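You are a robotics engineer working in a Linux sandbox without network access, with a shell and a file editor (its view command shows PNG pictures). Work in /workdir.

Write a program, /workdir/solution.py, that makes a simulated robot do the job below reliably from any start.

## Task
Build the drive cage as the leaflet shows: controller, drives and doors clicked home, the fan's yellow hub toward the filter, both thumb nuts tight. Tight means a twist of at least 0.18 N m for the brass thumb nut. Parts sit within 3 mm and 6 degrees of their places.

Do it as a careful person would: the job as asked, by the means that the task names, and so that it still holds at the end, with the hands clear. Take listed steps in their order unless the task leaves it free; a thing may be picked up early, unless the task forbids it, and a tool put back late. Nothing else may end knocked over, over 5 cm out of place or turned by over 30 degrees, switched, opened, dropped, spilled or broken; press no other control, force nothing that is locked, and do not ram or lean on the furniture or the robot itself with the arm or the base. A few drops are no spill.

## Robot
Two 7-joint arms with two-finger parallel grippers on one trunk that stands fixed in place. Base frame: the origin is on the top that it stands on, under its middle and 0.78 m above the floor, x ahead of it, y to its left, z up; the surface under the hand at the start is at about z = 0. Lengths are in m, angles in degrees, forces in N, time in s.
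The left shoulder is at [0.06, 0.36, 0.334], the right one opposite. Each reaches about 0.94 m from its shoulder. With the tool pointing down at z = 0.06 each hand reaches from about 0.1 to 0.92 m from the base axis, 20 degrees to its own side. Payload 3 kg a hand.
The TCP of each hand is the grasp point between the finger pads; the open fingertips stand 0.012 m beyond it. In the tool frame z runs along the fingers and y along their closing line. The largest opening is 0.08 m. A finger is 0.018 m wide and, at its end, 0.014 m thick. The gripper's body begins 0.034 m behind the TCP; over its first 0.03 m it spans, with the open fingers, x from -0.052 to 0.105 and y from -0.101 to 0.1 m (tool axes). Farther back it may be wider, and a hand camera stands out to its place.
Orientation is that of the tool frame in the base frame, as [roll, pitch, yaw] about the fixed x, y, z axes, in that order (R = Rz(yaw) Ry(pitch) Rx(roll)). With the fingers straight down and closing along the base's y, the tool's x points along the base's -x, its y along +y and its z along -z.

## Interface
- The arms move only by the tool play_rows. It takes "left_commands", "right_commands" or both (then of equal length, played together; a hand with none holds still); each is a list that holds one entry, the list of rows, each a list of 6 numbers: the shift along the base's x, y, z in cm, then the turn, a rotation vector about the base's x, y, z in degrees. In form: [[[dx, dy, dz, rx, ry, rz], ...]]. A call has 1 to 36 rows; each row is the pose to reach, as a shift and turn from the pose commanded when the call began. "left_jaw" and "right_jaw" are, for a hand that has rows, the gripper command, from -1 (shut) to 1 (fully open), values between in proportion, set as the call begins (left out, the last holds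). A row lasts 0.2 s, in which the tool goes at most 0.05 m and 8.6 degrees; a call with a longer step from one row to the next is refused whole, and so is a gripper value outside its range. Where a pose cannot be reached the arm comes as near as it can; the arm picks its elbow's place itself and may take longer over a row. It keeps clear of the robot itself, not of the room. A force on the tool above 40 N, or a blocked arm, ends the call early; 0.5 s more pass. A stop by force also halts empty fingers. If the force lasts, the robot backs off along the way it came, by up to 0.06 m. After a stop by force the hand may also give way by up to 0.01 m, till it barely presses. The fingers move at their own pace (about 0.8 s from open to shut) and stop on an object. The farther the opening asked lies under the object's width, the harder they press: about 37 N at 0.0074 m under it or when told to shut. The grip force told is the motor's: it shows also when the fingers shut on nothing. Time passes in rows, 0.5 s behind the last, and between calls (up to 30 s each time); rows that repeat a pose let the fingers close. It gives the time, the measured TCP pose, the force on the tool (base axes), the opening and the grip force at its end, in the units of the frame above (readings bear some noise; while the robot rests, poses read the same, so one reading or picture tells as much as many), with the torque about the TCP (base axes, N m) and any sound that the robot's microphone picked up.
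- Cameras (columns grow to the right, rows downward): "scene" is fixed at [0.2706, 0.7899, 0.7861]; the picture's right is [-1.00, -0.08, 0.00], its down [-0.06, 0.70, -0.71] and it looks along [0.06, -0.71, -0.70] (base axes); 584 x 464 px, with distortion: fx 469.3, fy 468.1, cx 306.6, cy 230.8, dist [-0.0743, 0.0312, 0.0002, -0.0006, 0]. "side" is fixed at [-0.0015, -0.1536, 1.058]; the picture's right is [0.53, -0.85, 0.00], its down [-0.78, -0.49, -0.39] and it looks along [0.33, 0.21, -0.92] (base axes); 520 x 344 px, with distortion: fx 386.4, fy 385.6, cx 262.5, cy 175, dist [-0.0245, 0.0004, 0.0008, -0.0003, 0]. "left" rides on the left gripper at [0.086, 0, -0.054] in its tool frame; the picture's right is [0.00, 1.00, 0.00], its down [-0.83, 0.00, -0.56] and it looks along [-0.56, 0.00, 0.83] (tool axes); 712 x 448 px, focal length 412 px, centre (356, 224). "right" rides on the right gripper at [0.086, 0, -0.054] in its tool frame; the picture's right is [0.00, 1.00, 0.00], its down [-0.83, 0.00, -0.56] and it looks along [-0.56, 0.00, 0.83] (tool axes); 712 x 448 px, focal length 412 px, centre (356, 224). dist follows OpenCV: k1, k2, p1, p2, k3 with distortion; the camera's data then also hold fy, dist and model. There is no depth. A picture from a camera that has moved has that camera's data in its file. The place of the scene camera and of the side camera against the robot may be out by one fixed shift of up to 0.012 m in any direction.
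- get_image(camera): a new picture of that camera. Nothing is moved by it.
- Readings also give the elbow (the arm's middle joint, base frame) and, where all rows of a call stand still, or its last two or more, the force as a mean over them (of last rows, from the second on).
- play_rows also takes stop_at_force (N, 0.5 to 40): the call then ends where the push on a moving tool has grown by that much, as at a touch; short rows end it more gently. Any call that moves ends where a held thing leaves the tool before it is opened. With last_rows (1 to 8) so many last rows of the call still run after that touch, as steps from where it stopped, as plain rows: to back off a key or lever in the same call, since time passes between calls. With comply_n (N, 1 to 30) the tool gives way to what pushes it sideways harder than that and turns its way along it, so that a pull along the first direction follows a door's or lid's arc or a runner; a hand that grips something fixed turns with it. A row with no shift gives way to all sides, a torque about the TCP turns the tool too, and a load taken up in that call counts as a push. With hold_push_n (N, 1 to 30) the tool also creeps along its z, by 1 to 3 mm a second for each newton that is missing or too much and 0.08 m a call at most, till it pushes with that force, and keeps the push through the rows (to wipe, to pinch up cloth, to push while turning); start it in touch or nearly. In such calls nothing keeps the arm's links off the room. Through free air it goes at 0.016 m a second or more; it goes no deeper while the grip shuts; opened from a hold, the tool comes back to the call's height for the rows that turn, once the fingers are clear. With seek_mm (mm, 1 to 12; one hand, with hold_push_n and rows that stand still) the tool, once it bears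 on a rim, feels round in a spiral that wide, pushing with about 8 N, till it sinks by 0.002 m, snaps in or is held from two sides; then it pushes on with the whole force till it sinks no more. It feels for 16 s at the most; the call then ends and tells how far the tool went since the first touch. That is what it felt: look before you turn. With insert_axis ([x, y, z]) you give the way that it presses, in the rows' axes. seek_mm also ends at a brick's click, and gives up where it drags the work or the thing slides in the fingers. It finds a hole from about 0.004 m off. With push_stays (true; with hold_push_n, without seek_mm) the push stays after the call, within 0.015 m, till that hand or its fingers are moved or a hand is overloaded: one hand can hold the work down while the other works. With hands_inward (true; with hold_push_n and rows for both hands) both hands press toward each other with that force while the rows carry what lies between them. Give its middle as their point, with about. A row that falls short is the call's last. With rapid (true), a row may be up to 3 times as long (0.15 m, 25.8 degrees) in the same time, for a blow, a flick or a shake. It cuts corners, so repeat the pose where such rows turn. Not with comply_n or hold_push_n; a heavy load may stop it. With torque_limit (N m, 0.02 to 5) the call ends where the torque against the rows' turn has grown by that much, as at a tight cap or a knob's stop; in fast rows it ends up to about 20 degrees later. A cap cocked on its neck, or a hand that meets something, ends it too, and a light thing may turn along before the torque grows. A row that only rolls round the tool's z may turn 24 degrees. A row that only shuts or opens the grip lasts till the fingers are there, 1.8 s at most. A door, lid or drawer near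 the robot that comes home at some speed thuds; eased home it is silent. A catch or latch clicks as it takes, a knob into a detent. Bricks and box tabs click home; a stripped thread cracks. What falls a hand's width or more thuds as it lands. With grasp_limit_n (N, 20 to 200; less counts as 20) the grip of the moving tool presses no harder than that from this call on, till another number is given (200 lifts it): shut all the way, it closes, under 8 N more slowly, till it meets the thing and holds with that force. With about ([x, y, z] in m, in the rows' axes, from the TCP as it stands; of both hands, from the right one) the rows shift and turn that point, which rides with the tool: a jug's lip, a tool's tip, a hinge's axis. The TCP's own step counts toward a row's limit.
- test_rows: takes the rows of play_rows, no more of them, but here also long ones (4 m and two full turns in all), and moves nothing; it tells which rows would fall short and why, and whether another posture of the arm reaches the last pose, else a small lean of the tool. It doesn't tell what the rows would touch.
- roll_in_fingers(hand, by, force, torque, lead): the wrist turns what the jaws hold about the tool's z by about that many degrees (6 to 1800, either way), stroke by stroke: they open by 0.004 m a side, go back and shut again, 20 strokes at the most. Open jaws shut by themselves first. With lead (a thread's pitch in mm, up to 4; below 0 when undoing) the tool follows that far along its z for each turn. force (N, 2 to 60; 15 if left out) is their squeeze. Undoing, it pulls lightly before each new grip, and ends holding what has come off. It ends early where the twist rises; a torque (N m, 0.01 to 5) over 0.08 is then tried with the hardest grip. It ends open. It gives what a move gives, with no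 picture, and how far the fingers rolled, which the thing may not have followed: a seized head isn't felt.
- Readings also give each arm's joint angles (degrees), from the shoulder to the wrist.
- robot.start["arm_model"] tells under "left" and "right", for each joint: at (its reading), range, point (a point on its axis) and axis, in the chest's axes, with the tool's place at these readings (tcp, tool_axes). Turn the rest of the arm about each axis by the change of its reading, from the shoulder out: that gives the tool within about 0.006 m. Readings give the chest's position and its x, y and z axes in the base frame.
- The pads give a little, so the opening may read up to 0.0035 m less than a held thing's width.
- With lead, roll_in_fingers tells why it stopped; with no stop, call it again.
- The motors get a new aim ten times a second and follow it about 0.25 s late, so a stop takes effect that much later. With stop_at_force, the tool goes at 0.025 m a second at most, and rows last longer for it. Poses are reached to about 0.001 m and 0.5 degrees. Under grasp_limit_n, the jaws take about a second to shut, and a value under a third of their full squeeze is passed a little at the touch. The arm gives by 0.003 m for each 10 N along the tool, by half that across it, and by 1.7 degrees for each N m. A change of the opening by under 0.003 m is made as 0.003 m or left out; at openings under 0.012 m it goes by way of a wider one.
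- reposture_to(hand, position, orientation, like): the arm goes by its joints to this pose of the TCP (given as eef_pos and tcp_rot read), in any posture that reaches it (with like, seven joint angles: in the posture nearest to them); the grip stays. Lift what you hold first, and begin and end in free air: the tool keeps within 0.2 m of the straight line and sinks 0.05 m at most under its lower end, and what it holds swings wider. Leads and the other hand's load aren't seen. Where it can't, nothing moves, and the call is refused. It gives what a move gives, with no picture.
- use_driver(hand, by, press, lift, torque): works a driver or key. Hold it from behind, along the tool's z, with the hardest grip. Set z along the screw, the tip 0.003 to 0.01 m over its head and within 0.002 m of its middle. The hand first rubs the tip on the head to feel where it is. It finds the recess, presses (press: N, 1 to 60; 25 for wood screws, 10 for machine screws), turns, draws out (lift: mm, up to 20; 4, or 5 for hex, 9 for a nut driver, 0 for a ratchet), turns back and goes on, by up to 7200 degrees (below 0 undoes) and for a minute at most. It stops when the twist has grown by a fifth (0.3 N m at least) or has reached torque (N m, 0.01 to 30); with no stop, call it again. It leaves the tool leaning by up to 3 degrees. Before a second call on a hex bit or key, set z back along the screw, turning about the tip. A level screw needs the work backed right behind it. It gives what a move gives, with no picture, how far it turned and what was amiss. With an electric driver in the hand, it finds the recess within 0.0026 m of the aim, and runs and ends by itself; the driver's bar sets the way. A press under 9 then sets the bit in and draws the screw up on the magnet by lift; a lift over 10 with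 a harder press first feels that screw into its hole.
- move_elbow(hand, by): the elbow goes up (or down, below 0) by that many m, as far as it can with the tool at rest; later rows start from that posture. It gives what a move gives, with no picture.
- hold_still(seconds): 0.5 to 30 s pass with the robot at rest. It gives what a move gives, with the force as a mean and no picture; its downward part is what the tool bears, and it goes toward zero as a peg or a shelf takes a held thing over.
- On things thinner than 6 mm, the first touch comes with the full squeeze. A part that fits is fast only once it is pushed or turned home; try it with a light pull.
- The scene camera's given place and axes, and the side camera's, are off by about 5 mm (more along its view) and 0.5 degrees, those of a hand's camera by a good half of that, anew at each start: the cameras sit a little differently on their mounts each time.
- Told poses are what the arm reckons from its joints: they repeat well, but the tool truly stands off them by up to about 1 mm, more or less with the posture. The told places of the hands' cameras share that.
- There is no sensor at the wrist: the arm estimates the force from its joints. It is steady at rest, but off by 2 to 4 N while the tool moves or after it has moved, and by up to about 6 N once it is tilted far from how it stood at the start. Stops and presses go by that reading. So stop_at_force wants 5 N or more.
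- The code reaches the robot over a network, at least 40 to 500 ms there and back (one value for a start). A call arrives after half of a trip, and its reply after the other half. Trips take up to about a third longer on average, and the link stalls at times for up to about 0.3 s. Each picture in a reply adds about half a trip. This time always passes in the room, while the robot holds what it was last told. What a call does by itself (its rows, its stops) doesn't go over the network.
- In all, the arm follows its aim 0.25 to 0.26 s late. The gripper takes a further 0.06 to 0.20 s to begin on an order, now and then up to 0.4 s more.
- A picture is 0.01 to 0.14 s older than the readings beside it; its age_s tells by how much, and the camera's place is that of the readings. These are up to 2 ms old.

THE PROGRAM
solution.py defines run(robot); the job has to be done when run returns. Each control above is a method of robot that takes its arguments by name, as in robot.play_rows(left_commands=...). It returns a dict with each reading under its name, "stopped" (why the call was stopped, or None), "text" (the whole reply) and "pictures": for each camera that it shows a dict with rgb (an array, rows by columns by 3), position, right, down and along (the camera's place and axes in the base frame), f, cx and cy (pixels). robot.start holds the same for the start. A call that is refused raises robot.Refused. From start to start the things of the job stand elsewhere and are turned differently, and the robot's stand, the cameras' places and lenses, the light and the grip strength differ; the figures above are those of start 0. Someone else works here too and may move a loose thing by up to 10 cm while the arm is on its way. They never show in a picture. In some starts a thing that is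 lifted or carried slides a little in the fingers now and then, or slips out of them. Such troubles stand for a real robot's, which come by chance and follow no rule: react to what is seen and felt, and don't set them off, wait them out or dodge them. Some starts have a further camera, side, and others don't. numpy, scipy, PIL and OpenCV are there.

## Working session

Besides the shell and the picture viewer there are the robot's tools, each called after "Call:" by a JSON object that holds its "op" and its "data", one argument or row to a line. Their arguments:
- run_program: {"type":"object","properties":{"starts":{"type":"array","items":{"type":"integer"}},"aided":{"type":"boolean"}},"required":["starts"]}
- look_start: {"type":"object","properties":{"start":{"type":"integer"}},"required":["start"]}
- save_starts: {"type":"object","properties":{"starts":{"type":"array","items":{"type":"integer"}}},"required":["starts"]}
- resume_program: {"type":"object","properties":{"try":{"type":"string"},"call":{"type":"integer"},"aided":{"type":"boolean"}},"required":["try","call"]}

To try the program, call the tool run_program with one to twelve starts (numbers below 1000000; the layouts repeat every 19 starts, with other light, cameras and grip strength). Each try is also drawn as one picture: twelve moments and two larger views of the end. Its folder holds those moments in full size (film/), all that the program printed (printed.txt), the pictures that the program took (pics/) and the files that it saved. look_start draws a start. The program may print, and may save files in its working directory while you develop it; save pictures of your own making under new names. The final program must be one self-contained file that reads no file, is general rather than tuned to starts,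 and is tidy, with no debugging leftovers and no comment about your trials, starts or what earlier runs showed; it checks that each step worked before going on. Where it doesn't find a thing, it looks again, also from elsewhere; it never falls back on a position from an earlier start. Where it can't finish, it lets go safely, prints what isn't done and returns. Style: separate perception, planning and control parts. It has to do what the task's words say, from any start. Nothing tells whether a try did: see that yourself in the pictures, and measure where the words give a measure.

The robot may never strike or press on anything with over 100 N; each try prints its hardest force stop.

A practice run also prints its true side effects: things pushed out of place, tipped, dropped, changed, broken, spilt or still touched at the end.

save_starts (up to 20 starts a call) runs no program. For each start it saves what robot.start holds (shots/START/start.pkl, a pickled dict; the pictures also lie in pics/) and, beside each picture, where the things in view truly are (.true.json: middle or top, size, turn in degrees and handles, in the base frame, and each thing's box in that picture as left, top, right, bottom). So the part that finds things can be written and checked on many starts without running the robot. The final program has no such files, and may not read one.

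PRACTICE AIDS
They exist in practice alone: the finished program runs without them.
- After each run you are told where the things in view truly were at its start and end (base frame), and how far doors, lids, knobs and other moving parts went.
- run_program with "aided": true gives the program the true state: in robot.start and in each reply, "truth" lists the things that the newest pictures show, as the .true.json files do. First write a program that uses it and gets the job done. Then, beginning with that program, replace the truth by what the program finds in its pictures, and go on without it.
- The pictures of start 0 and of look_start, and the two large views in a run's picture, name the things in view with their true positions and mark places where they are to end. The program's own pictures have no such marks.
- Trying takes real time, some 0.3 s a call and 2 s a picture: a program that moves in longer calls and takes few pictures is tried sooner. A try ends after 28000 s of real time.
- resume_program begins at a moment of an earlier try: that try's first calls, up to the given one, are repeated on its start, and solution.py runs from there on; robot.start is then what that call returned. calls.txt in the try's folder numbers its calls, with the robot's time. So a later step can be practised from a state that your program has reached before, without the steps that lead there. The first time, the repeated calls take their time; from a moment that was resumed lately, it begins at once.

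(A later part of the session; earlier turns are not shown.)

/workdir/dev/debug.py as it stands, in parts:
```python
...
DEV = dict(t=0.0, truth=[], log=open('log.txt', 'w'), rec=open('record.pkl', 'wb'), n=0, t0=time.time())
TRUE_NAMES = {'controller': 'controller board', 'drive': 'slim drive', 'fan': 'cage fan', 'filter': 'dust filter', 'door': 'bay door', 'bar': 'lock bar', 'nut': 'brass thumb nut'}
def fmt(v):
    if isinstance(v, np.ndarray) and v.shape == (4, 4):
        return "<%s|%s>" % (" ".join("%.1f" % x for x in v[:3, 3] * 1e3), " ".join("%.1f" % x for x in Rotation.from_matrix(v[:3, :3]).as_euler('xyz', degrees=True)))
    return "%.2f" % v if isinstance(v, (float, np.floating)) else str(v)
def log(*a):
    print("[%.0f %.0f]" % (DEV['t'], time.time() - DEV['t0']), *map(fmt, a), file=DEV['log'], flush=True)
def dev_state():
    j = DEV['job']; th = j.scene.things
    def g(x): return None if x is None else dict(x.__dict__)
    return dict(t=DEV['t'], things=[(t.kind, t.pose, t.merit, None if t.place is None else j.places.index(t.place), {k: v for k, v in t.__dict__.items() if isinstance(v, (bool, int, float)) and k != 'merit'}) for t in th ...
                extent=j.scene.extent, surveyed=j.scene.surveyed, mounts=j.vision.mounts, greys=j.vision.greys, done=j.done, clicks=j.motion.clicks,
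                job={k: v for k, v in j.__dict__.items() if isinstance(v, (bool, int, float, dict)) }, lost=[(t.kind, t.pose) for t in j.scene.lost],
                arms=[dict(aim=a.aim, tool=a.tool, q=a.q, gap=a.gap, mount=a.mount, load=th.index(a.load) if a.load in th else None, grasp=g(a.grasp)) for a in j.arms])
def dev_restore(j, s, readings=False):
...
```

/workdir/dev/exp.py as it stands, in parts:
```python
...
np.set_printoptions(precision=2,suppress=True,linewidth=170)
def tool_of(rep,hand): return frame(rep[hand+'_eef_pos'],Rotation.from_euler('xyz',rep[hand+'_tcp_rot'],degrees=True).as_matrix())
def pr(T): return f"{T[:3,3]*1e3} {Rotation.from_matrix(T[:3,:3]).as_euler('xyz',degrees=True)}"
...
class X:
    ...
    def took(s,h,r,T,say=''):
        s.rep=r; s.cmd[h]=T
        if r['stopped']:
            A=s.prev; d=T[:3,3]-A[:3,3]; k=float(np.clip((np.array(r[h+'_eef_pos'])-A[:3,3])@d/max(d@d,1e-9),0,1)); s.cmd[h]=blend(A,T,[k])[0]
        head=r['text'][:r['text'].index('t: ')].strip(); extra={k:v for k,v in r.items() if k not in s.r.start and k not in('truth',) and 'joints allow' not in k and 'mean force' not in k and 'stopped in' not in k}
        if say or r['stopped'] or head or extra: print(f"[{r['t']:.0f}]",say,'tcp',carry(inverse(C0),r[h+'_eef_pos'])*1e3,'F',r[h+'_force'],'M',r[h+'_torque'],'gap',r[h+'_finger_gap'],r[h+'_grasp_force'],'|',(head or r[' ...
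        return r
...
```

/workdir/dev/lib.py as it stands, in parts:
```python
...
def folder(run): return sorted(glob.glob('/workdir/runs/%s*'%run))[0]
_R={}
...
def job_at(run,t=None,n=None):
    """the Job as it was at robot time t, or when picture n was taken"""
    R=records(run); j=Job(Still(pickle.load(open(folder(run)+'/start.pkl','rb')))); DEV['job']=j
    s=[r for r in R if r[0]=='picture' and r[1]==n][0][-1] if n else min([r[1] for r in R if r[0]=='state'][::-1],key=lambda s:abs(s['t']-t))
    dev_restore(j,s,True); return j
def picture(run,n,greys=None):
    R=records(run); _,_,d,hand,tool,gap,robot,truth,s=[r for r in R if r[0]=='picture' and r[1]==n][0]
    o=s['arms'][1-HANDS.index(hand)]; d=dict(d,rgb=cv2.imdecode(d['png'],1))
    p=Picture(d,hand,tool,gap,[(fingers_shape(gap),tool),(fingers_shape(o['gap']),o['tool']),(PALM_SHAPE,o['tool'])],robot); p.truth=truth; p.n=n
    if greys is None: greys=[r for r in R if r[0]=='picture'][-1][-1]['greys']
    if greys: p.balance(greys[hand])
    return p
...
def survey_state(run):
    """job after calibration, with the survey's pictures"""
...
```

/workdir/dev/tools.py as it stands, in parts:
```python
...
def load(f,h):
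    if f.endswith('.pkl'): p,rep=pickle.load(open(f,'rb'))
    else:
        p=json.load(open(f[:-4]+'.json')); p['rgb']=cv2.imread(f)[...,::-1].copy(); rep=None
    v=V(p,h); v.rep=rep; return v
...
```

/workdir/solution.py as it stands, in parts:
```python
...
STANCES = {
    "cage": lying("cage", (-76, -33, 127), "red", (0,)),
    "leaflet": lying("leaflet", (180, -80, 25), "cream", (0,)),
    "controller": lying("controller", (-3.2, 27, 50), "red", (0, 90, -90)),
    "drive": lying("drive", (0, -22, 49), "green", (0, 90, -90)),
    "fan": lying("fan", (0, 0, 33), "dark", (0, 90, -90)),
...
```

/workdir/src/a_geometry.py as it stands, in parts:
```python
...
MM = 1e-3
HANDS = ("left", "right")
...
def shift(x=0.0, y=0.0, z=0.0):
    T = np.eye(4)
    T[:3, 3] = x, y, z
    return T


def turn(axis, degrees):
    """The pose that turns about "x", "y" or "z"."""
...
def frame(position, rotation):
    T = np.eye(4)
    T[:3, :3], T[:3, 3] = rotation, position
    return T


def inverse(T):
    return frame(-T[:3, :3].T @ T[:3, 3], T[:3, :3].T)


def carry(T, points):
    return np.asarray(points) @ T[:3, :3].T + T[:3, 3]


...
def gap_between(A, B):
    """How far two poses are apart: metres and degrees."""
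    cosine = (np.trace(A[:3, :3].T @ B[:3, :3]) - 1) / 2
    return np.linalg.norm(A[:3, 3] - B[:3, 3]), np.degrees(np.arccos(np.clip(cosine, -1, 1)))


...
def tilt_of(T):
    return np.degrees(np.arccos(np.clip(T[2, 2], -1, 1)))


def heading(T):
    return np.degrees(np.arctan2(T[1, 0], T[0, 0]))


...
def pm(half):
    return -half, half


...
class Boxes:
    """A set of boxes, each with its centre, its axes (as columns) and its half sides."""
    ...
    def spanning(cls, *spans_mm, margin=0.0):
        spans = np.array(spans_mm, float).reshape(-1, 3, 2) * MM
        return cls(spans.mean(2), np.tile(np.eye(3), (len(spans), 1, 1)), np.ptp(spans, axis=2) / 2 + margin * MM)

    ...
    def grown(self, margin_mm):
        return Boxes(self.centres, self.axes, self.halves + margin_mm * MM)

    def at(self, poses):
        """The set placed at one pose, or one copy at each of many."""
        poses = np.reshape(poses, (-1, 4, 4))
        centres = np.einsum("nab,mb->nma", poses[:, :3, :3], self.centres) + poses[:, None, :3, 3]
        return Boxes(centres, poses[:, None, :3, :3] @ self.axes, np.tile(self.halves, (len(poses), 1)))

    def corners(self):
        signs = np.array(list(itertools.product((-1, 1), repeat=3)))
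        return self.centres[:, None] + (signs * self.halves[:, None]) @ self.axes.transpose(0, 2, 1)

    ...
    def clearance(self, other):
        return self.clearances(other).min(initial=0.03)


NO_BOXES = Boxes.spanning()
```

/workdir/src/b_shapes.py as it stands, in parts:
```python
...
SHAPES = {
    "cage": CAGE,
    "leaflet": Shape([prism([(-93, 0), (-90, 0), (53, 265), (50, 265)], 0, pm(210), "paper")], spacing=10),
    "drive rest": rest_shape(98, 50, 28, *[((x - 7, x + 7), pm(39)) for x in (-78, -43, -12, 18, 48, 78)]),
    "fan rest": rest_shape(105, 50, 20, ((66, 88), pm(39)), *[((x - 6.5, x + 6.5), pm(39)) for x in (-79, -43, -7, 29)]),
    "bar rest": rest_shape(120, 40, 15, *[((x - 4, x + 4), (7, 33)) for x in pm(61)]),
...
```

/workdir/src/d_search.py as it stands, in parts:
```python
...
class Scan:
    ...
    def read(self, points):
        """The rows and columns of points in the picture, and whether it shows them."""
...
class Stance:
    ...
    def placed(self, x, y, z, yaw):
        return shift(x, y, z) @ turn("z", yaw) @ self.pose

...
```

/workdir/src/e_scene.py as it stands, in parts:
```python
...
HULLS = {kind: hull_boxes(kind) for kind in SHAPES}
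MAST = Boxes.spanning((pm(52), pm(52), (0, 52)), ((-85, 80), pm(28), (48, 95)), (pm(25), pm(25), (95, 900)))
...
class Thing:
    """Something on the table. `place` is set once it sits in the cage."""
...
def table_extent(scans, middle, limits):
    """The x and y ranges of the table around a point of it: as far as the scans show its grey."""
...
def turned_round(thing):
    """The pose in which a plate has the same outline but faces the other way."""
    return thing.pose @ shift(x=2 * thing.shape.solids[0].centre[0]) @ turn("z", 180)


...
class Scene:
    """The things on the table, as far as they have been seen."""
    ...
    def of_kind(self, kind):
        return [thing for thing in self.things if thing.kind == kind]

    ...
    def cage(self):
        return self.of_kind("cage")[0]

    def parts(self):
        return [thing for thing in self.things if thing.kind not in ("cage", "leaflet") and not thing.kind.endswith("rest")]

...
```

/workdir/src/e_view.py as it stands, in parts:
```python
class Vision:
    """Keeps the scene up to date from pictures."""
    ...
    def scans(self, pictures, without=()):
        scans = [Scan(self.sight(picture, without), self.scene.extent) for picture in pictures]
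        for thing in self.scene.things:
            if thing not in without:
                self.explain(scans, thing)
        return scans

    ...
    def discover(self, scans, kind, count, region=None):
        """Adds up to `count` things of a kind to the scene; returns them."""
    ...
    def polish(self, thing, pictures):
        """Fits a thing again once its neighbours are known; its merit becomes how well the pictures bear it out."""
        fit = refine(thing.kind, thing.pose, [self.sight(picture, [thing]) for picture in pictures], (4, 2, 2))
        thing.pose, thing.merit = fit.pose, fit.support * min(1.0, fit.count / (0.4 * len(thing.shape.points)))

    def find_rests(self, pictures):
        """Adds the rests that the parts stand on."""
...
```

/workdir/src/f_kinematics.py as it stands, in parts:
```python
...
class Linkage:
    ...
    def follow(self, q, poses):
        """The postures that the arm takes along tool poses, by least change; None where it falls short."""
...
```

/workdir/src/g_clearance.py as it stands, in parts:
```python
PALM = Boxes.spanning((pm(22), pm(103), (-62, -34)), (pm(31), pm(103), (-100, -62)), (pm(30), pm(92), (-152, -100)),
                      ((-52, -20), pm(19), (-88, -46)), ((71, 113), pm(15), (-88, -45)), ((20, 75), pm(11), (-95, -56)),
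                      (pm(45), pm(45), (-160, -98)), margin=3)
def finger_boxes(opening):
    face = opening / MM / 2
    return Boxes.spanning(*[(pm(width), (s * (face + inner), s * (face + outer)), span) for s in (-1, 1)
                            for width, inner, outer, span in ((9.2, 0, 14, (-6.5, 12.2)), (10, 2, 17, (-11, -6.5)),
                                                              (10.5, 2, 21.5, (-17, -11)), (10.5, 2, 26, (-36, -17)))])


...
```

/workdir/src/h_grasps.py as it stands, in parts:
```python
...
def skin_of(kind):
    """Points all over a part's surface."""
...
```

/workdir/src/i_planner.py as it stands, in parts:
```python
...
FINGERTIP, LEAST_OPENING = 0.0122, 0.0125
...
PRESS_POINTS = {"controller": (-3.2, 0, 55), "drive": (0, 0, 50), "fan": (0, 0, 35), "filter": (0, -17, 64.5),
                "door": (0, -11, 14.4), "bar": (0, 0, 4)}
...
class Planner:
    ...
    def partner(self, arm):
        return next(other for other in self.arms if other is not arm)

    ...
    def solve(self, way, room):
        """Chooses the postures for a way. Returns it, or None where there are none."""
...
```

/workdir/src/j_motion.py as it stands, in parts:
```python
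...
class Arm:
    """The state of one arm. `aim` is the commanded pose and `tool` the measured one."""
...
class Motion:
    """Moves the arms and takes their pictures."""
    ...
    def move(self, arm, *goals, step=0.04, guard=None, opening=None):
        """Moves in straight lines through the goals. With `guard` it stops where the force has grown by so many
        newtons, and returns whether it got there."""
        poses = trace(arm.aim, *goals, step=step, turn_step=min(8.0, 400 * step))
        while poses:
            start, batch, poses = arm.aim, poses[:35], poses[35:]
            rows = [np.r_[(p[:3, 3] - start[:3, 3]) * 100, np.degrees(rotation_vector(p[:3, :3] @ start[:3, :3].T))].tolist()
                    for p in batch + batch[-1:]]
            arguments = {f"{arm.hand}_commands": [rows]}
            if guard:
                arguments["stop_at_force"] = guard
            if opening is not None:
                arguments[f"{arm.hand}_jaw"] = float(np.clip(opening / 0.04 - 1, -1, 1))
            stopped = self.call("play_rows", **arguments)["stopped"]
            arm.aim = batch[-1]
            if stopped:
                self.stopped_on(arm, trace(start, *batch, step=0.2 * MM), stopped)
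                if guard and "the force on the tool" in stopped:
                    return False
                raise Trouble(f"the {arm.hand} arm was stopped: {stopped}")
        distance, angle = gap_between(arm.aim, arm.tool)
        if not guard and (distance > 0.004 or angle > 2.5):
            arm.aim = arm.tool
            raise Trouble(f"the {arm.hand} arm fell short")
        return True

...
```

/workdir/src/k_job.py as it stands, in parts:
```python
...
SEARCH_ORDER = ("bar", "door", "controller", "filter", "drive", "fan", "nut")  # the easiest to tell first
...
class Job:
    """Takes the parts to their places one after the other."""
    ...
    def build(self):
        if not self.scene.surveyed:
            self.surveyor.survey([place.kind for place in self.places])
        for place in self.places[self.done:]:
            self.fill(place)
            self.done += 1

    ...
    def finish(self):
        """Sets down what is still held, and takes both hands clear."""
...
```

```bash
cd /workdir; mkdir -p dev/states; cat > dev/mkstates.py <<'E'
exec(open('/workdir/dev/lib.py').read())
DEV['log']=open('/dev/null','w')
def save(k,run,j):
    DEV['job']=j; st=pickle.load(open(folder(run)+'/start.pkl','rb'))
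    st['pictures']={h:{a:b for a,b in d.items() if a!='rgb'} for h,d in st['pictures'].items()}
    pickle.dump((st,dev_state()),open('/workdir/dev/states/%d.pkl'%k,'wb')); print(k,[t.kind[:2] for t in j.scene.things],flush=True)
for k in map(int,sys.argv[1:]):
    run={1:'023_start1'}.get(k) or os.path.basename([d for d in sorted(glob.glob('/workdir/runs/02[456]_start%d'%k))][-1])
    if run[:3] in('025','026'):
        j=job_at(run,t=1e9)
        n=open(folder(run)+'/log.txt').read().split('extent')[0].count('    pic '); ps=[picture(run,i+1,j.vision.greys) for i in range(n)]
        keep=[t for t in j.scene.things if t.kind not in('leaflet','cage')]; j.scene.things=[j.scene.cage]
        e=j.scene.extent; j.scene.extent=Scene().extent; j.vision.discover(j.vision.scans(ps),'leaflet',1); j.scene.extent=e; j.scene.things+=keep
    else:
        j,ps=survey_state(run); j.scene.extent=Scene().extent; j.scene.things=[j.scene.cage]; j.vision.discover(j.vision.scans(ps[:8]),'leaflet',1)
        j.scene.extent=table_extent(j.vision.scans(ps[:8]),j.scene.cage.pose[:2,3],j.scene.extent); sc=j.vision.scans(ps); need=[p.kind for p in j.places]
        for kind in SEARCH_ORDER: j.vision.discover(sc,kind,need.count(kind))
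        for t in j.scene.parts(): j.vision.polish(t,ps)
        j.vision.find_rests(ps); j.scene.surveyed=True; del sc
    if k==6:
        c=j.scene.of_kind('controller')[0]; c.pose=turned_round(c)
    for t in j.scene.parts():
        for stance,base in itertools.product(STANCES[t.kind],(0,.008,.015)):
            level=t.pose@inverse(stance.pose)
            if level[2,2]>np.cos(np.radians(6)) and abs(t.pose[2,3]-stance.pose[2,3]-base)<.0035:
                t.pose=stance.placed(*t.pose[:2,3],base,heading(level)); break
        else: print('   odd',t.kind,fmt(t.pose))
    save(k,run,j); _R.clear()
E
export OMP_NUM_THREADS=1; python3 dev/mkstates.py 1 2 4 7 0 3 5 6 11 > /tmp/o1 2>&1 & python3 dev/mkstates.py 8 9 10 12 13 14 15 16 17 18 > /tmp/o2 2>&1; wait; cat /tmp/o1 /tmp/o2; python3 - <<'E'
import pickle,numpy as np
s=pickle.load(open('/workdir/runs/026_start0/start.pkl','rb'))
for h in ('right',):
    m=s['arm_model'][h]
    print(h,m)
E
```

```text
1 ['ca', 'le', 'ba', 'do', 'do', 'do', 'do', 'co', 'fi', 'dr', 'dr', 'dr', 'dr', 'fa', 'nu', 'nu', 'dr', 'fa', 'ba']
   odd nut <331.1 -112.7 5.1|9.3 -0.8 2.6>
2 ['ca', 'le', 'ba', 'do', 'do', 'do', 'do', 'co', 'fi', 'dr', 'dr', 'dr', 'dr', 'fa', 'nu', 'nu', 'dr', 'fa', 'ba']
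   odd nut <198.6 -68.0 7.3|-0.9 -6.0 10.5>
4 ['ca', 'le', 'ba', 'do', 'do', 'do', 'do', 'co', 'fi', 'dr', 'dr', 'dr', 'dr', 'fa', 'nu', 'nu', 'dr', 'fa', 'ba']
   odd controller <230.9 348.4 59.0|0.4 -0.8 -63.5>
7 ['ca', 'le', 'ba', 'do', 'do', 'do', 'do', 'co', 'fi', 'dr', 'dr', 'dr', 'dr', 'fa', 'nu', 'nu', 'dr', 'fa', 'ba']
   odd drive <357.2 311.5 53.8|-0.5 -1.0 -97.0>
0 ['ca', 'le', 'ba', 'do', 'do', 'do', 'do', 'co', 'fi', 'dr', 'dr', 'dr', 'dr', 'fa', 'nu', 'nu', 'dr', 'fa', 'ba']
3 ['ca', 'le', 'ba', 'do', 'do', 'do', 'do', 'co', 'fi', 'dr', 'dr', 'dr', 'dr', 'fa', 'nu', 'nu', 'dr', 'fa', 'ba']
5 ['ca', 'le', 'ba', 'do', 'do', 'do', 'do', 'co', 'fi', 'dr', 'dr', 'dr', 'dr', 'fa', 'nu', 'nu', 'dr', 'fa', 'ba']
   odd nut <220.3 -82.0 4.8|2.5 -5.8 -6.1>
6 ['ca', 'le', 'ba', 'do', 'do', 'do', 'do', 'co', 'fi', 'dr', 'dr', 'dr', 'dr', 'fa', 'nu', 'nu', 'dr', 'fa', 'ba']
11 ['ca', 'le', 'ba', 'do', 'do', 'do', 'do', 'co', 'fi', 'dr', 'dr', 'dr', 'fa', 'nu', 'nu', 'dr', 'dr', 'fa', 'ba']
   odd nut <464.8 -255.6 8.1|-9.0 -12.0 6.8>
8 ['ca', 'le', 'ba', 'do', 'do', 'do', 'do', 'co', 'fi', 'dr', 'dr', 'dr', 'dr', 'fa', 'nu', 'nu', 'dr', 'fa', 'ba']
9 ['ca', 'le', 'ba', 'do', 'do', 'do', 'do', 'co', 'fi', 'dr', 'dr', 'dr', 'dr', 'fa', 'nu', 'nu', 'dr', 'fa', 'ba']
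10 ['ca', 'le', 'ba', 'do', 'do', 'do', 'do', 'co', 'fi', 'dr', 'dr', 'dr', 'dr', 'fa', 'nu', 'nu', 'dr', 'fa', 'ba']
12 ['ca', 'le', 'ba', 'do', 'do', 'do', 'do', 'co', 'fi', 'dr', 'dr', 'dr', 'dr', 'fa', 'nu', 'nu', 'dr', 'fa', 'ba']
13 ['ca', 'le', 'ba', 'do', 'do', 'do', 'do', 'co', 'fi', 'dr', 'dr', 'dr', 'dr', 'fa', 'nu', 'nu', 'dr', 'fa', 'ba']
14 ['ca', 'le', 'ba', 'do', 'do', 'do', 'do', 'co', 'fi', 'dr', 'dr', 'dr', 'dr', 'fa', 'nu', 'nu', 'dr', 'fa', 'ba']
15 ['ca', 'le', 'ba', 'do', 'do', 'do', 'do', 'co', 'fi', 'dr', 'dr', 'dr', 'dr', 'fa', 'nu', 'nu', 'dr', 'fa', 'ba']
16 ['ca', 'le', 'ba', 'do', 'do', 'do', 'do', 'co', 'fi', 'dr', 'dr', 'dr', 'dr', 'fa', 'nu', 'nu', 'dr', 'fa', 'ba']
17 ['ca', 'le', 'ba', 'do', 'do', 'do', 'do', 'co', 'fi', 'dr', 'dr', 'dr', 'dr', 'fa', 'nu', 'nu', 'dr', 'fa', 'ba']
18 ['ca', 'le', 'ba', 'do', 'do', 'do', 'do', 'co', 'fi', 'dr', 'dr', 'dr', 'dr', 'fa', 'nu', 'nu', 'dr', 'fa', 'ba']
right {'at': [13.76, -2.92, 5.81, 124.56, 0.34, 58.34, 19.36], 'range': [[-164.0, 164.0], [-99.0, 99.0], [-164.0, 164.0], [6.0, 174.0], [-164.0, 164.0], [-33.0, 179.0], [-209.0, 119.0]], 'point': [[0.06, -0.36, 0.0], [0.06, -0.36, 0.0], [0.0444, -0.3638, 0.3156], [0.122, -0.3362, 0.3198], [0.471, -0.213, 0.1885], [0.471, -0.213, 0.1885], [0.5541, -0.1838, 0.0815]], 'axis': [[0.0, 0.0, 1.0], [-0.2378, 0.9713, 0.0], [-0.0495, -0.0121, 0.9987], [-0.3347, 0.9423, -0.0052], [0.803, 0.2824, -0.5249], [-0.3318, 0.9434, -0.0001], [0.0001, -0.0001, -1.0]], 'slides': [False, False, False, False, False, False, False], 'tcp': [0.5541, -0.1838, -0.0185], 'tool_axes': [[-1.0, -0.0003, -0.0001], [-0.0003, 1.0, -0.0001], [0.0001, -0.0001, -1.0]]}
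```

```bash
cd /workdir; cat > dev/sim.py <<'E'
"""offline kinematic harness: sim.py LAYOUT[:SEED] ... ; env SLIP, MOVE, FROM, V"""
exec(open('/workdir/dev/lib.py').read())
import types
SLIP=float(os.environ.get('SLIP',0)); MOVE=float(os.environ.get('MOVE',0))
class Body:
    def __init__(s,kind,pose): s.kind,s.pose,s.place,s.rise,s.shape,s.tight=kind,pose.copy(),None,0,SHAPES[kind],False
    def boxes(s): return HULLS[s.kind].at(s.pose)
class Fake:
    class Refused(Exception): pass
    def __init__(s,start,state,seed):
        s.start=start; s.t=state['t']; s.rng=np.random.default_rng(seed); s.arms={h:Arm(h,start) for h in HANDS}; s.notes=[]
        for a,d in zip(s.arms.values(),state['arms']): a.q,a.gap=np.array(d['q']),d['gap']; a.aim=a.tool=d['tool']; a.q=a.linkage.follow(a.q,[a.tool])[-1]; a.fall=None
        s.bodies=[Body(k,p) for k,p,*_ in state['things']]; s.cage=s.bodies[0]; s.extent=state['extent']; s.calls=0; s.drops=0; s.picks=0
        cy=s.cage.pose[1,3]; s.table=((-.05,.80),(cy-.605,cy+.48))
    def note(s,*a): s.notes.append(' '.join(map(fmt,a))); log('  ##',*a)
    def reply(s,stopped=None,text='',heard=None):
        r=dict(stopped=stopped,text=text+'t: ',t=s.t); s.calls+=1
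        if heard: r['heard']=heard
        for h,a in s.arms.items():
            r.update({h+'_joint angles':a.q,h+'_finger_gap':a.gap,h+'_force':np.zeros(3),h+'_eef_pos':a.tool[:3,3],h+'_tcp_rot':Rotation.from_matrix(a.tool[:3,:3]).as_euler('xyz',degrees=True)})
        return r
    def setq(s,a,q):
        a.q=q; a.tool=a.linkage.state(q)[0][0]
        if a.load: a.load.pose=a.tool@inverse(a.hold)
    def check(s,a,what):
        o=[x for x in s.arms.values() if x is not a][0]
        hand=(PALM.grown(-3)+finger_boxes(a.gap)).at(a.tool); links=a.body.boxes(a.q,slice(1,None)).grown(-8); load=a.load.boxes() if a.load else NO_BOXES
        things=[(b.kind,b.boxes()) for b in s.bodies if b is not a.load]+[('mast',MAST),('bases',a.body.base+o.body.base),('other',o.body.boxes(o.q).grown(-8)+(PALM+finger_boxes(o.gap)).at(o.tool)),
            ('table',Boxes.spanning((pm(2000),pm(2000),(-200,-1)))),('wall',Boxes.spanning((pm(2000),(s.table[1][0]/MM-600,s.table[1][0]/MM-150),pm(2000))))]
        allb=sum((b for _,b in things),NO_BOXES)
        for name,mine in (('hand',hand),('links',links),('load',load)):
            if mine.clearance(allb)<-1.2*MM:
                for k,b in things:
                    c=mine.clearance(b)
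                    if c<-1.2*MM and not(name=='load' and (k=='cage' and a.load.pose[2,3]>.06 and tilt_of(a.load.pose)<5 or k.endswith('rest') and c>-.012 and False)) and (name,k) not in s.seen and not(name=='hand' and a.gap<.001 and k in PRESS_POINTS and what=='rows'):
                        s.seen.add((name,k)); s.note('COLLISION',what,a.hand,name,k,c/MM,a.tool)
    def land(s,b,spread,tumble):
        R=b.pose[:3,:3]; st=[x for x in STANCES[b.kind] if x.steady]
        if tumble: st=[x for x in st if x.tilt>0 or b.kind in('bar','nut')]; stance=st[s.rng.integers(len(st))]; yaw=s.rng.uniform(0,360)
        else: stance=max(STANCES[b.kind],key=lambda x:(b.pose@inverse(x.pose))[2,2]); yaw=heading(b.pose@inverse(stance.pose))
        room=sum((o.boxes() for o in s.bodies if o is not b),MAST+s.arms['left'].body.base+s.arms['right'].body.base)
        for k in range(400):
            xy=b.pose[:2,3]+s.rng.normal(size=2)*(spread+k*.0005); p=stance.placed(*xy,0,yaw)
            if HULLS[b.kind].at(p).clearance(room)>0 and all(lo+.03<v<hi-.03 for v,(lo,hi) in zip(xy,s.table)): break
        b.pose=p
    def let_go(s,a,fell=False):
        b,a.load,a.fall=a.load,None,None
        for pl in s.job.places:
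            for sym in pl.symmetries:
                d=inverse(s.cage.pose@pl.pose@sym)@b.pose
                if pl.kind==b.kind and np.linalg.norm(d[:2,3])<.003 and gap_between(d,np.eye(4))[1]<5 and d[2,3]<pl.entry+.01*fell:
                    b.place=pl; b.rise=.0062 if b.kind=='nut' else .0011*pl.clicks; b.pose=shift(z=b.rise)@s.cage.pose@pl.pose@sym; return
        low=carry(b.pose,b.shape.corners)[:,2].min()
        if low>.03 and not fell: s.note('LETGO HIGH',b.kind,b.pose)
        s.land(b,.02 if low>.03 else 0,low>.03)
        if fell: s.drops+=1; log('  ## fell',b.kind,b.pose)
    def jaw(s,a,v):
        want=(v+1)*.04
        if a.load and want>a.gap+MM: s.let_go(a)
        if a.load: return
        for b in s.bodies:
            if b.kind in TRUE_NAMES and want<a.gap and np.linalg.norm(b.pose[:3,3]-a.tool[:3,3])<.13:
                l=carry(inverse(a.tool)@b.pose,skin_of(b.kind)); l=l[(np.abs(l[:,0])<.009)&(l[:,2]>-.0065)&(l[:,2]<.0122)&(np.abs(l[:,1])<a.gap/2+.002)]
                if len(l)>3 and np.ptp(l[:,1])>want:
                    b.pose=shift(*(a.tool[:3,1]*-(l[:,1].max()+l[:,1].min())/2))@b.pose
                    a.gap=np.ptp(l[:,1])-.0008; a.load=b; b.place=None; a.hold=inverse(b.pose)@a.tool; s.picks+=1
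                    a.fall=s.rng.integers(2,7) if s.rng.random()<SLIP else None; a.slide=s.rng.random()<SLIP; return
        a.gap=want
    def meddle(s,a):
        if a.load and a.load.pose[2,3]>.16 and a.slide:
            a.slide=False; a.hold=a.hold@turn('y',s.rng.uniform(-6,6))@shift(s.rng.uniform(-.002,.002),0,-s.rng.uniform(0,.004)); s.setq(a,a.q); log('  ## slid')
        if a.load and a.fall is not None:
            a.fall-=1
            if a.fall<=0 and a.load.pose[2,3]>.05: s.let_go(a,True); a.gap=0.; return True
        if s.rng.random()<MOVE:
            c=[b for b in s.bodies if b.kind in('door','nut') and b.place is None and all(b is not x.load and np.linalg.norm(x.tool[:3,3]-b.pose[:3,3])>.15 for x in s.arms.values())]
            if c: b=c[s.rng.integers(len(c))]; s.land(b,.05,False); log('  ## moved',b.kind,b.pose)
    def step(s,a,goal):
        q=a.q; L=a.linkage
        for _ in range(8):
            (tool,),(points,),(axes,)=L.state(q); e=np.r_[goal[:3,3]-tool[:3,3],cv2.Rodrigues(goal[:3,:3]@tool[:3,:3].T)[0].ravel()]
            if np.linalg.norm(e)<2e-5: break
            J=np.c_[np.cross(axes,tool[:3,3]-points),axes].T; q=np.clip(q+np.clip(np.degrees(J.T@np.linalg.solve(J@J.T+1e-5*np.eye(6),e)),-12,12),L.range[:,0],L.range[:,1])
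        s.setq(a,q)
    def play_rows(s,stop_at_force=None,**k):
        h=[h for h in HANDS if h+'_commands' in k][0]; a=s.arms[h]; rows=k[h+'_commands'][0]; A=a.aim; s.seen=set(); s.t+=.5+.2*len(rows)
        if h+'_jaw' in k: s.jaw(a,k[h+'_jaw'])
        for r in rows:
            P=frame(A[:3,3]+np.array(r[:3])/100,cv2.Rodrigues(np.radians(r[3:]))[0]@A[:3,:3]); s.step(a,P); a.aim=P
            stop="the force on the tool changed by as much as was asked; the commanded pose now lies on the row's line"
            if stop_at_force and a.gap<.001 and not a.load:
                for b in s.bodies:
                    if b.place and b.kind!='nut':
                        top=carry(b.pose,np.array(PRESS_POINTS[b.kind])*MM)
                        if np.linalg.norm(top[:2]-a.tool[:2,3])<.004 and a.tool[2,3]-FINGERTIP<top[2]:
                            snap=b.rise>0 and stop_at_force>15
                            if snap: b.pose=shift(z=-b.rise)@b.pose; b.rise=0
                            return s.reply(stop,heard='snap' if snap else None)
            if stop_at_force and a.load and carry(a.load.pose,a.load.shape.corners)[:,2].min()<-MM and r[2]<0: return s.reply(stop)
            s.check(a,'rows')
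        if gap_between(a.aim,a.tool)[0]>.003: s.note('SHORT',h,a.aim,a.q)
        if s.meddle(a): a.aim=a.tool; return s.reply('the held thing left the tool')
        return s.reply()
    def reposture_to(s,hand,position,orientation,like):
        a=s.arms[hand]; o=[x for x in s.arms.values() if x is not a][0]; q0=a.q; q1=np.array(like); s.seen=set()
        path=q0+np.linspace(0,1,2+int(np.abs(q1-q0).max()/4))[:,None]*(q1-q0)
        if (a.body.boxes(path,slice(1,None))+PALM.at(a.linkage.state(path)[0])).clearance(o.body.boxes(o.q)+PALM.at(o.tool))<0: s.note('refused',hand); raise s.Refused()
        for q in path: s.setq(a,q); s.check(a,'swing')
        a.aim=frame(position,Rotation.from_euler('xyz',orientation,degrees=True).as_matrix()); s.step(a,a.aim); s.t+=.75+np.abs(q1-q0).max()/38
        s.meddle(a); return s.reply()
    def roll_in_fingers(s,hand,by,**k):
        a=s.arms[hand]; s.t+=by/15
        if a.load: s.let_go(a)
        b=min([b for b in s.bodies if b.kind=='nut'],key=lambda b:np.linalg.norm(b.pose[:3,3]-a.tool[:3,3]))
        d=min(b.rise,min(by,940)/360*MM); b.rise-=d; b.pose=shift(z=-d)@b.pose; s.step(a,shift(z=-d)@a.aim); a.aim=a.tool; a.gap=.032; b.tight=b.rise<1e-6
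        return s.reply(text='the twist at the wrist rose to the torque asked for' if b.tight else '')
    def hold_still(s,seconds): return s.reply()
    def visible(s,b,p):
        a=s.arms[p.hand]; cam=p.tool@a.mount; c=carry(b.pose,b.shape.centre); l=carry(inverse(cam),c)
        if l[2]<.02 or abs(l[0]/l[2])>.8 or abs(l[1]/l[2])>.5: return False
        for aim in [c]+list(carry(b.pose,b.shape.corners[::3]))[:6]:
            d=np.linalg.norm(aim-cam[:3,3]); pts=cam[:3,3]+np.linspace(.1,1-.012/d,40)[:,None]*(aim-cam[:3,3])
            room=sum((o.boxes() for o in s.bodies if o is not b and not o.kind.endswith('rest')),p.around)
            if Boxes(pts,np.tile(np.eye(3),(40,1,1)),0*pts).clearance(room)>0: return True
        return False
W=None
def _snap(self,arm):
    o=self.planner.partner(arm); W.t+=.3; W.pics+=1
    return types.SimpleNamespace(hand=arm.hand,tool=arm.tool,gap=arm.gap,around=MAST+arm.body.base+o.body.base+o.boxes(),balance=lambda g:None)
Motion.snap=_snap
def _near(thing,within): 
    c=[b for b in W.bodies if b.kind==thing.kind and np.linalg.norm(b.pose[:3,3]-thing.pose[:3,3])<within]
    return min(c,key=lambda b:np.linalg.norm(b.pose[:3,3]-thing.pose[:3,3])) if c else None
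def _track(self,thing,pictures):
    b=_near(thing,.014)
    if not b or not any(W.visible(b,p) for p in pictures) or b.kind!='nut' and gap_between(b.pose,thing.pose)[1]>20: return False
    thing.pose=b.pose.copy(); return True
def _discover(self,scans,kind,count,region=None):
    out=[]
    for b in W.bodies:
        if len(out)<count and b.kind==kind and b.place is None and not any(t.kind==kind and np.linalg.norm(t.pose[:3,3]-b.pose[:3,3])<.01 for t in self.scene.things) and any(W.visible(b,p) for p in scans):
            out.append(Thing(kind,b.pose.copy())); self.scene.things.append(out[-1])
    return out
def _rise(self,thing,pictures):
    b=[b for b in W.bodies if b.place is thing.place]
    return b[0].rise if b and any(W.visible(b[0],p) for p in pictures) else None
def _held(thing,tool,sights):
    b=[a.load for a in W.arms.values() if a.load]
    return types.SimpleNamespace(pose=b[0].pose.copy() if b else thing.pose,support=.9*len(b),count=99)
Vision.track,Vision.discover,Vision.rise_in_place,Vision.held_pose=_track,_discover,_rise,staticmethod(_held)
Vision.scans=lambda s,p,without=():p; Vision.sight=Vision.anchored=lambda s,p,without=():p; Vision.faces_right_way=lambda s,t,p:True
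if os.path.exists('/workdir/dev/sim_more.py'): exec(open('/workdir/dev/sim_more.py').read())
def log_reply(c,r): DEV['t']=r['t']
def simulate(k,seed=0,prepare=None):
    global W
    start,state=pickle.load(open('/workdir/dev/states/%d.pkl'%k,'rb')); W=Fake(start,state,seed*100+k); W.pics=0; j=W.job=Job(W); dev_restore(j,state,True); j.done=0
    for a in j.arms: a.read(W.reply()); a.aim=a.tool
    DEV.update(job=j,t=W.t,t0=time.time(),log=open('/tmp/sim_%d_%d.log'%(k,seed),'w'))
    for pl in j.places[:int(os.environ.get('FROM',0))]:
        t=[t for t in j.scene.things if t.kind==pl.kind and t.place is None][0]; b=_near(t,.001); t.pose=j.scene.cage.pose@pl.pose; b.pose=t.pose.copy(); t.place=b.place=pl; j.done+=1
    if prepare: prepare(j)
    t0=time.process_time(); out='OK'; troubles=[]
    global print
    print=lambda *a,**k:(troubles.append(' '.join(map(str,a))) if 'file' not in k else __builtins__.print(*a,**k))
    try: j.build()
    except Trouble as t: out='FAILED at %d: %s'%(j.done,t)
    except Exception: out=traceback.format_exc()[-700:]
    else: j.finish()
    del print
    if out=='OK' and not all(b.place and b.rise<1e-6 for b in W.bodies if b.kind in TRUE_NAMES): out='WRONG'
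    import collections
    print('%d:%d'%(k,seed),out,'| cpu %.0f robot %.0f calls %d pics %d picks %d drops %d'%(time.process_time()-t0,W.t,W.calls,W.pics,W.picks,W.drops),dict(collections.Counter(troubles)),flush=True)
    for n in W.notes[:int(os.environ.get('V',4))]: print('     ',n[:170])
    return j
if __name__=='__main__' and sys.argv[0].endswith('sim.py'):
    for a in sys.argv[1:]: simulate(*map(int,a.split(':')))
E
cat > dev/par.sh <<'E'
#!/bin/bash
# par.sh case...: the harness on two cores
export OMP_NUM_THREADS=1
printf '%s\n' "$@" | xargs -P 2 -n 1 timeout ${TO:-500} python3 /workdir/dev/sim.py
E
chmod +x dev/par.sh; time dev/par.sh 0 2
```

```text
0:0 FAILED at 8: the door doesn't go into its place | cpu 24 robot 430 calls 255 pics 79 picks 10 drops 0 {'door: there is no free way for the right arm': 2, 'door: there is no free way for the left arm': 8}
      COLLISION rows left load drive rest -7.74 <378.6 429.0 109.0|-180.0 -12.0 173.0>
      COLLISION rows left load drive rest -7.73 <378.6 429.0 113.2|180.0 -12.0 173.0>
      COLLISION rows left load drive rest -8.91 <379.4 398.8 105.0|-180.0 -12.0 174.0>
      COLLISION rows left load drive rest -8.91 <379.4 398.8 110.0|180.0 -12.0 174.0>
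2:0 OK | cpu 64 robot 1271 calls 459 pics 146 picks 22 drops 0 {'nut: the right arm fell short': 1}
      COLLISION rows left load drive rest -8.58 <255.1 356.6 126.0|-180.0 -38.0 172.8>
      COLLISION rows left load drive rest -8.58 <255.1 356.6 131.0|-180.0 -38.0 172.8>
      refused right
      COLLISION rows right links other -1.63 <242.5 241.8 108.7|180.0 12.0 -5.6>
real	1m4.281s
user	1m24.931s
sys	0m3.419s
```

```bash
cd /workdir; sed -i "s/or k.endswith('rest') and c>-.012 and False))/or k.endswith('rest') and tilt_of(a.load.pose)<5))/" dev/sim.py; time dev/par.sh $(seq 0 18)
```

```text
1:0 FAILED at 1: the drive doesn't go into its place | cpu 7 robot 86 calls 57 pics 11 picks 2 drops 0 {'drive: there is no free way for the left arm': 10}
      refused right
0:0 FAILED at 8: the door doesn't go into its place | cpu 24 robot 430 calls 255 pics 79 picks 10 drops 0 {'door: there is no free way for the right arm': 2, 'door: there is no free way for the left arm': 8}
      refused right
      refused right
      refused right
      refused right
2:0 OK | cpu 64 robot 1271 calls 459 pics 146 picks 22 drops 0 {'nut: the right arm fell short': 1}
      refused right
      COLLISION rows right links other -1.63 <242.5 241.8 108.7|180.0 12.0 -5.6>
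      COLLISION rows right links other -2.30 <241.7 241.9 105.0|180.0 12.0 -5.6>
      COLLISION rows right links other -2.14 <241.7 241.9 110.0|-180.0 12.0 -5.6>
3:0 FAILED at 10: the door doesn't go into its place | cpu 47 robot 592 calls 348 pics 97 picks 15 drops 0 {'door: there is no free way for the left arm': 1, 'door: no hand can take a door': 10}
      refused left
      refused left
      refused left
      refused left
5:0 FAILED at 5: the fan doesn't go into its place | cpu 26 robot 351 calls 212 pics 42 picks 5 drops 0 {'fan: there is no free way for the left arm': 10}
      refused left
      refused left
      refused left
      refused left
6:0 FAILED at 10: the door doesn't go into its place | cpu 41 robot 525 calls 307 pics 91 picks 13 drops 0 {'door: no hand can take a door': 10}
4:0 OK | cpu 71 robot 1294 calls 474 pics 146 picks 22 drops 0 {'nut: there is no free way for the left arm': 3, 'nut: the left arm fell short': 1}
      refused left
      refused left
      refused left
      refused left
7:0 FAILED at 6: the filter doesn't go into its place | cpu 27 robot 297 calls 180 pics 50 picks 6 drops 0 {'drive: there is no free way for the right arm': 1, 'filter: no hand can take a filter': 10}
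      refused right
      refused right
      refused right
      refused right
8:0 OK | cpu 53 robot 1196 calls 425 pics 140 picks 20 drops 0 {'nut: the right arm fell short': 1, 'nut: the left arm fell short': 1}
      COLLISION rows right load bar rest -1.87 <464.1 -255.6 21.6|-180.0 -0.0 -85.1>
10:0 OK | cpu 34 robot 1211 calls 435 pics 137 picks 19 drops 0 {'door: there is no free way for the left arm': 1}
      refused left
      refused left
      refused left
      refused left
9:0 FAILED at 10: the door doesn't go into its place | cpu 65 robot 607 calls 350 pics 100 picks 16 drops 0 {'door: no hand can take a door': 10}
11:0 FAILED at 5: the fan doesn't go into its place | cpu 32 robot 321 calls 198 pics 40 picks 5 drops 0 {'drive: there is no free way for the right arm': 1, 'fan: there is no free way for the left arm': 10}
      refused right
      refused left
      refused left
      refused left
13:0 FAILED at 10: the door doesn't go into its place | cpu 40 robot 512 calls 302 pics 91 picks 13 drops 0 {'door: no hand can take a door': 10}
      refused left
12:0 OK | cpu 86 robot 1245 calls 439 pics 140 picks 20 drops 0 {'drive: there is no free way for the left arm': 4}
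      COLLISION rows right load fan rest -4.62 <309.7 -58.9 38.0|180.0 0.0 138.7>
14:0 OK | cpu 48 robot 1252 calls 452 pics 135 picks 19 drops 0 {'door: there is no free way for the left arm': 1}
      COLLISION rows right links other -1.32 <243.7 370.0 130.0|-180.0 12.0 10.4>
      COLLISION rows right links other -1.32 <243.7 370.0 130.0|-180.0 12.0 10.4>
      COLLISION rows right links other -1.32 <243.7 370.0 135.0|-180.0 12.0 10.4>
      COLLISION rows right links other -1.68 <243.7 370.0 181.2|180.0 12.0 10.4>
15:0 FAILED at 3: the drive doesn't go into its place | cpu 34 robot 193 calls 124 pics 25 picks 3 drops 0 {'drive: there is no free way for the right arm': 10}
      refused right
      refused right
      refused right
      refused right
16:0 OK | cpu 47 robot 1185 calls 414 pics 137 picks 19 drops 0 {}
17:0 OK | cpu 49 robot 1254 calls 448 pics 143 picks 21 drops 0 {}
      COLLISION rows right links other -1.75 <247.8 345.2 120.6|180.0 -24.0 178.7>
      COLLISION rows right links other -3.98 <245.8 345.3 116.0|180.0 -24.0 178.7>
      COLLISION rows right links other -2.79 <245.8 345.3 121.0|-180.0 -24.0 178.7>
      COLLISION rows right links other -1.60 <228.4 259.1 112.3|-180.0 -12.0 179.2>
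18:0 OK | cpu 48 robot 1195 calls 424 pics 140 picks 20 drops 0 {'nut: the right arm fell short': 1}
real	7m32.231s
user	13m41.234s
sys	0m32.229s
```

```bash
cd /workdir; cat runs/02*/log.txt runs/01[4-9]*/log.txt | grep " swing" | awk '{print $NF}' | sort -n | awk '{a[NR]=$1} END{print NR, a[int(NR*.5)], a[int(NR*.8)], a[int(NR*.9)], a[int(NR*.97)], a[NR-2],a[NR-1],a[NR]}'; grep -h refused runs/*/log.txt | head; for k in 3 6 9 13 7; do echo == $k; grep -E "pick|set down|fill" /tmp/sim_${k}_0.log | tail -14 | uniq -f2 | cut -c1-150 | tail -5; done; python3 - <<'E'
exec(open('/workdir/dev/lib.py').read())
for k in (3,6,9,13,7):
    st,s=pickle.load(open('/workdir/dev/states/%d.pkl'%k,'rb'))
    print(k,[(t[0],fmt(t[1])) for t in s['things'] if t[0] in(('door','cage','leaflet') if k!=7 else ('filter','cage'))],np.round(s['extent'],2).ravel())
E
```

```text
620 0.86 2.09 3.27 6.52 22.18 31.14 66.73
[1033 194] refused left [-130.3  -28.5   -0.6  163.5  -11.9   78.1 -119.8] [ -0.84 -32.74  -2.15 168.3  -19.23  64.15 -31.  ]
== 3
[495 30] set down <450.0 5.0 11.0|-150.0 -90.0 0.0>
[504 32] pick door left <450.0 5.0 11.0|-150.0 -90.0 0.0> hold <4.0 -18.0 12.0|180.0 -80.0 180.0> 0.04
[518 33] set down <510.0 275.0 13.9|0.0 -35.0 -150.0>
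[529 34] pick door left <510.0 275.0 13.9|0.0 -35.0 -150.0> hold <1.0 -18.0 15.0|180.0 -15.0 180.0> 0.04
[572 34] === fill door 22.00
== 6
[431 24] === fill door -2.00
[431 26] pick door left <242.2 -201.6 11.0|90.8 -90.0 0.0> hold <4.0 -18.0 12.0|180.0 -80.0 180.0> 0.04
[448 27] set down <480.0 255.0 13.9|0.0 -35.0 0.0>
[462 28] pick door right <480.0 255.0 13.9|0.0 -35.0 0.0> hold <0.0 -18.0 15.0|180.0 15.0 0.0> 0.04
[505 28] === fill door 22.00
== 9
[502 43] set down <540.0 410.0 11.0|180.0 -90.0 0.0>
[512 47] pick door left <540.0 410.0 11.0|180.0 -90.0 0.0> hold <4.0 -18.0 12.0|180.0 -80.0 180.0> 0.04
[526 50] set down <510.0 -310.0 13.9|0.0 -35.0 180.0>
[539 51] pick door right <510.0 -310.0 13.9|0.0 -35.0 180.0> hold <0.0 -18.0 15.0|180.0 -15.0 180.0> 0.04
[587 52] === fill door 22.00
== 13
[419 20] set down <480.0 -345.0 11.0|120.0 -90.0 0.0>
[428 22] pick door right <480.0 -345.0 11.0|120.0 -90.0 0.0> hold <4.0 -18.0 12.0|180.0 -80.0 180.0> 0.04
[442 23] set down <480.0 -345.0 13.9|0.0 -35.0 90.0>
[451 23] pick door right <480.0 -345.0 13.9|0.0 -35.0 90.0> hold <0.0 -18.0 15.0|180.0 15.0 0.0> 0.04
[492 24] === fill door 22.00
== 7
[202 17] === fill drive 22.00
[202 18] pick drive right <243.8 322.5 58.0|0.0 0.0 -61.9> hold <0.0 24.0 43.0|180.0 12.0 90.0> 0.02
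[248 18] === fill fan 52.00
[250 19] pick fan right <324.2 -325.9 43.0|0.0 0.0 -91.4> hold <0.0 0.0 30.0|-180.0 24.0 90.0> 0.03
[277 20] === fill filter 80.00
3 [('cage', '<289.9 -20.2 -0.4|-0.0 -0.0 -90.0>'), ('leaflet', '<655.1 51.1 0.1|-0.0 0.0 -94.4>'), ('door', '<173.8 -249.6 13.9|0.0 35.0 130.1>'), ('door', '<65.0 -90.0 11.0|47.3 -90.0 0.0>'), ('door', '<481.6 -280.9 11.0|-85.4 -90.0 0.0>'), ('door', '<137.8 -66.1 11.0|-175.2 -90.0 0.0>')] [-0.02  0.77 -0.61  0.44]
6 [('cage', '<339.9 -70.0 -0.4|-0.0 -0.0 -89.9>'), ('leaflet', '<699.6 -90.2 0.1|-0.0 0.0 -97.8>'), ('door', '<242.2 -201.6 11.0|90.8 -90.0 0.0>'), ('door', '<341.8 -223.7 13.9|0.0 -35.0 -97.8>'), ('door', '<202.8 -435.8 11.0|63.4 -90.0 0.0>'), ('door', '<284.0 -522.7 11.0|52.4 -90.0 0.0>')] [-0.02  0.82 -0.66  0.39]
9 [('cage', '<240.0 79.7 -0.6|-0.0 -0.0 -90.0>'), ('leaflet', '<554.6 76.6 0.1|-0.0 0.1 -93.2>'), ('door', '<134.3 -98.3 11.0|178.4 -90.0 0.0>'), ('door', '<388.1 99.6 11.0|-130.9 -90.0 0.0>'), ('door', '<433.4 -224.8 11.0|-95.4 -90.0 0.0>'), ('door', '<131.2 -23.5 11.0|117.8 -90.0 0.0>')] [-0.02  0.72 -0.51  0.54]
13 [('cage', '<339.7 129.9 -0.5|-0.0 -0.0 -90.1>'), ('leaflet', '<723.4 78.2 0.2|0.0 -0.0 -89.7>'), ('door', '<331.4 -39.7 13.9|0.0 35.0 -105.2>'), ('door', '<393.8 -264.4 11.0|-22.5 -90.0 0.0>'), ('door', '<228.3 -5.5 11.0|124.4 -90.0 0.0>'), ('door', '<427.6 99.2 11.0|26.5 -90.0 0.0>')] [-0.02  0.82 -0.45  0.59]
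7 [('cage', '<339.6 30.1 -0.5|-0.0 -0.0 -90.0>'), ('filter', '<212.6 382.1 72.0|0.0 0.0 -62.4>')] [-0.02  0.82 -0.56  0.49]
```

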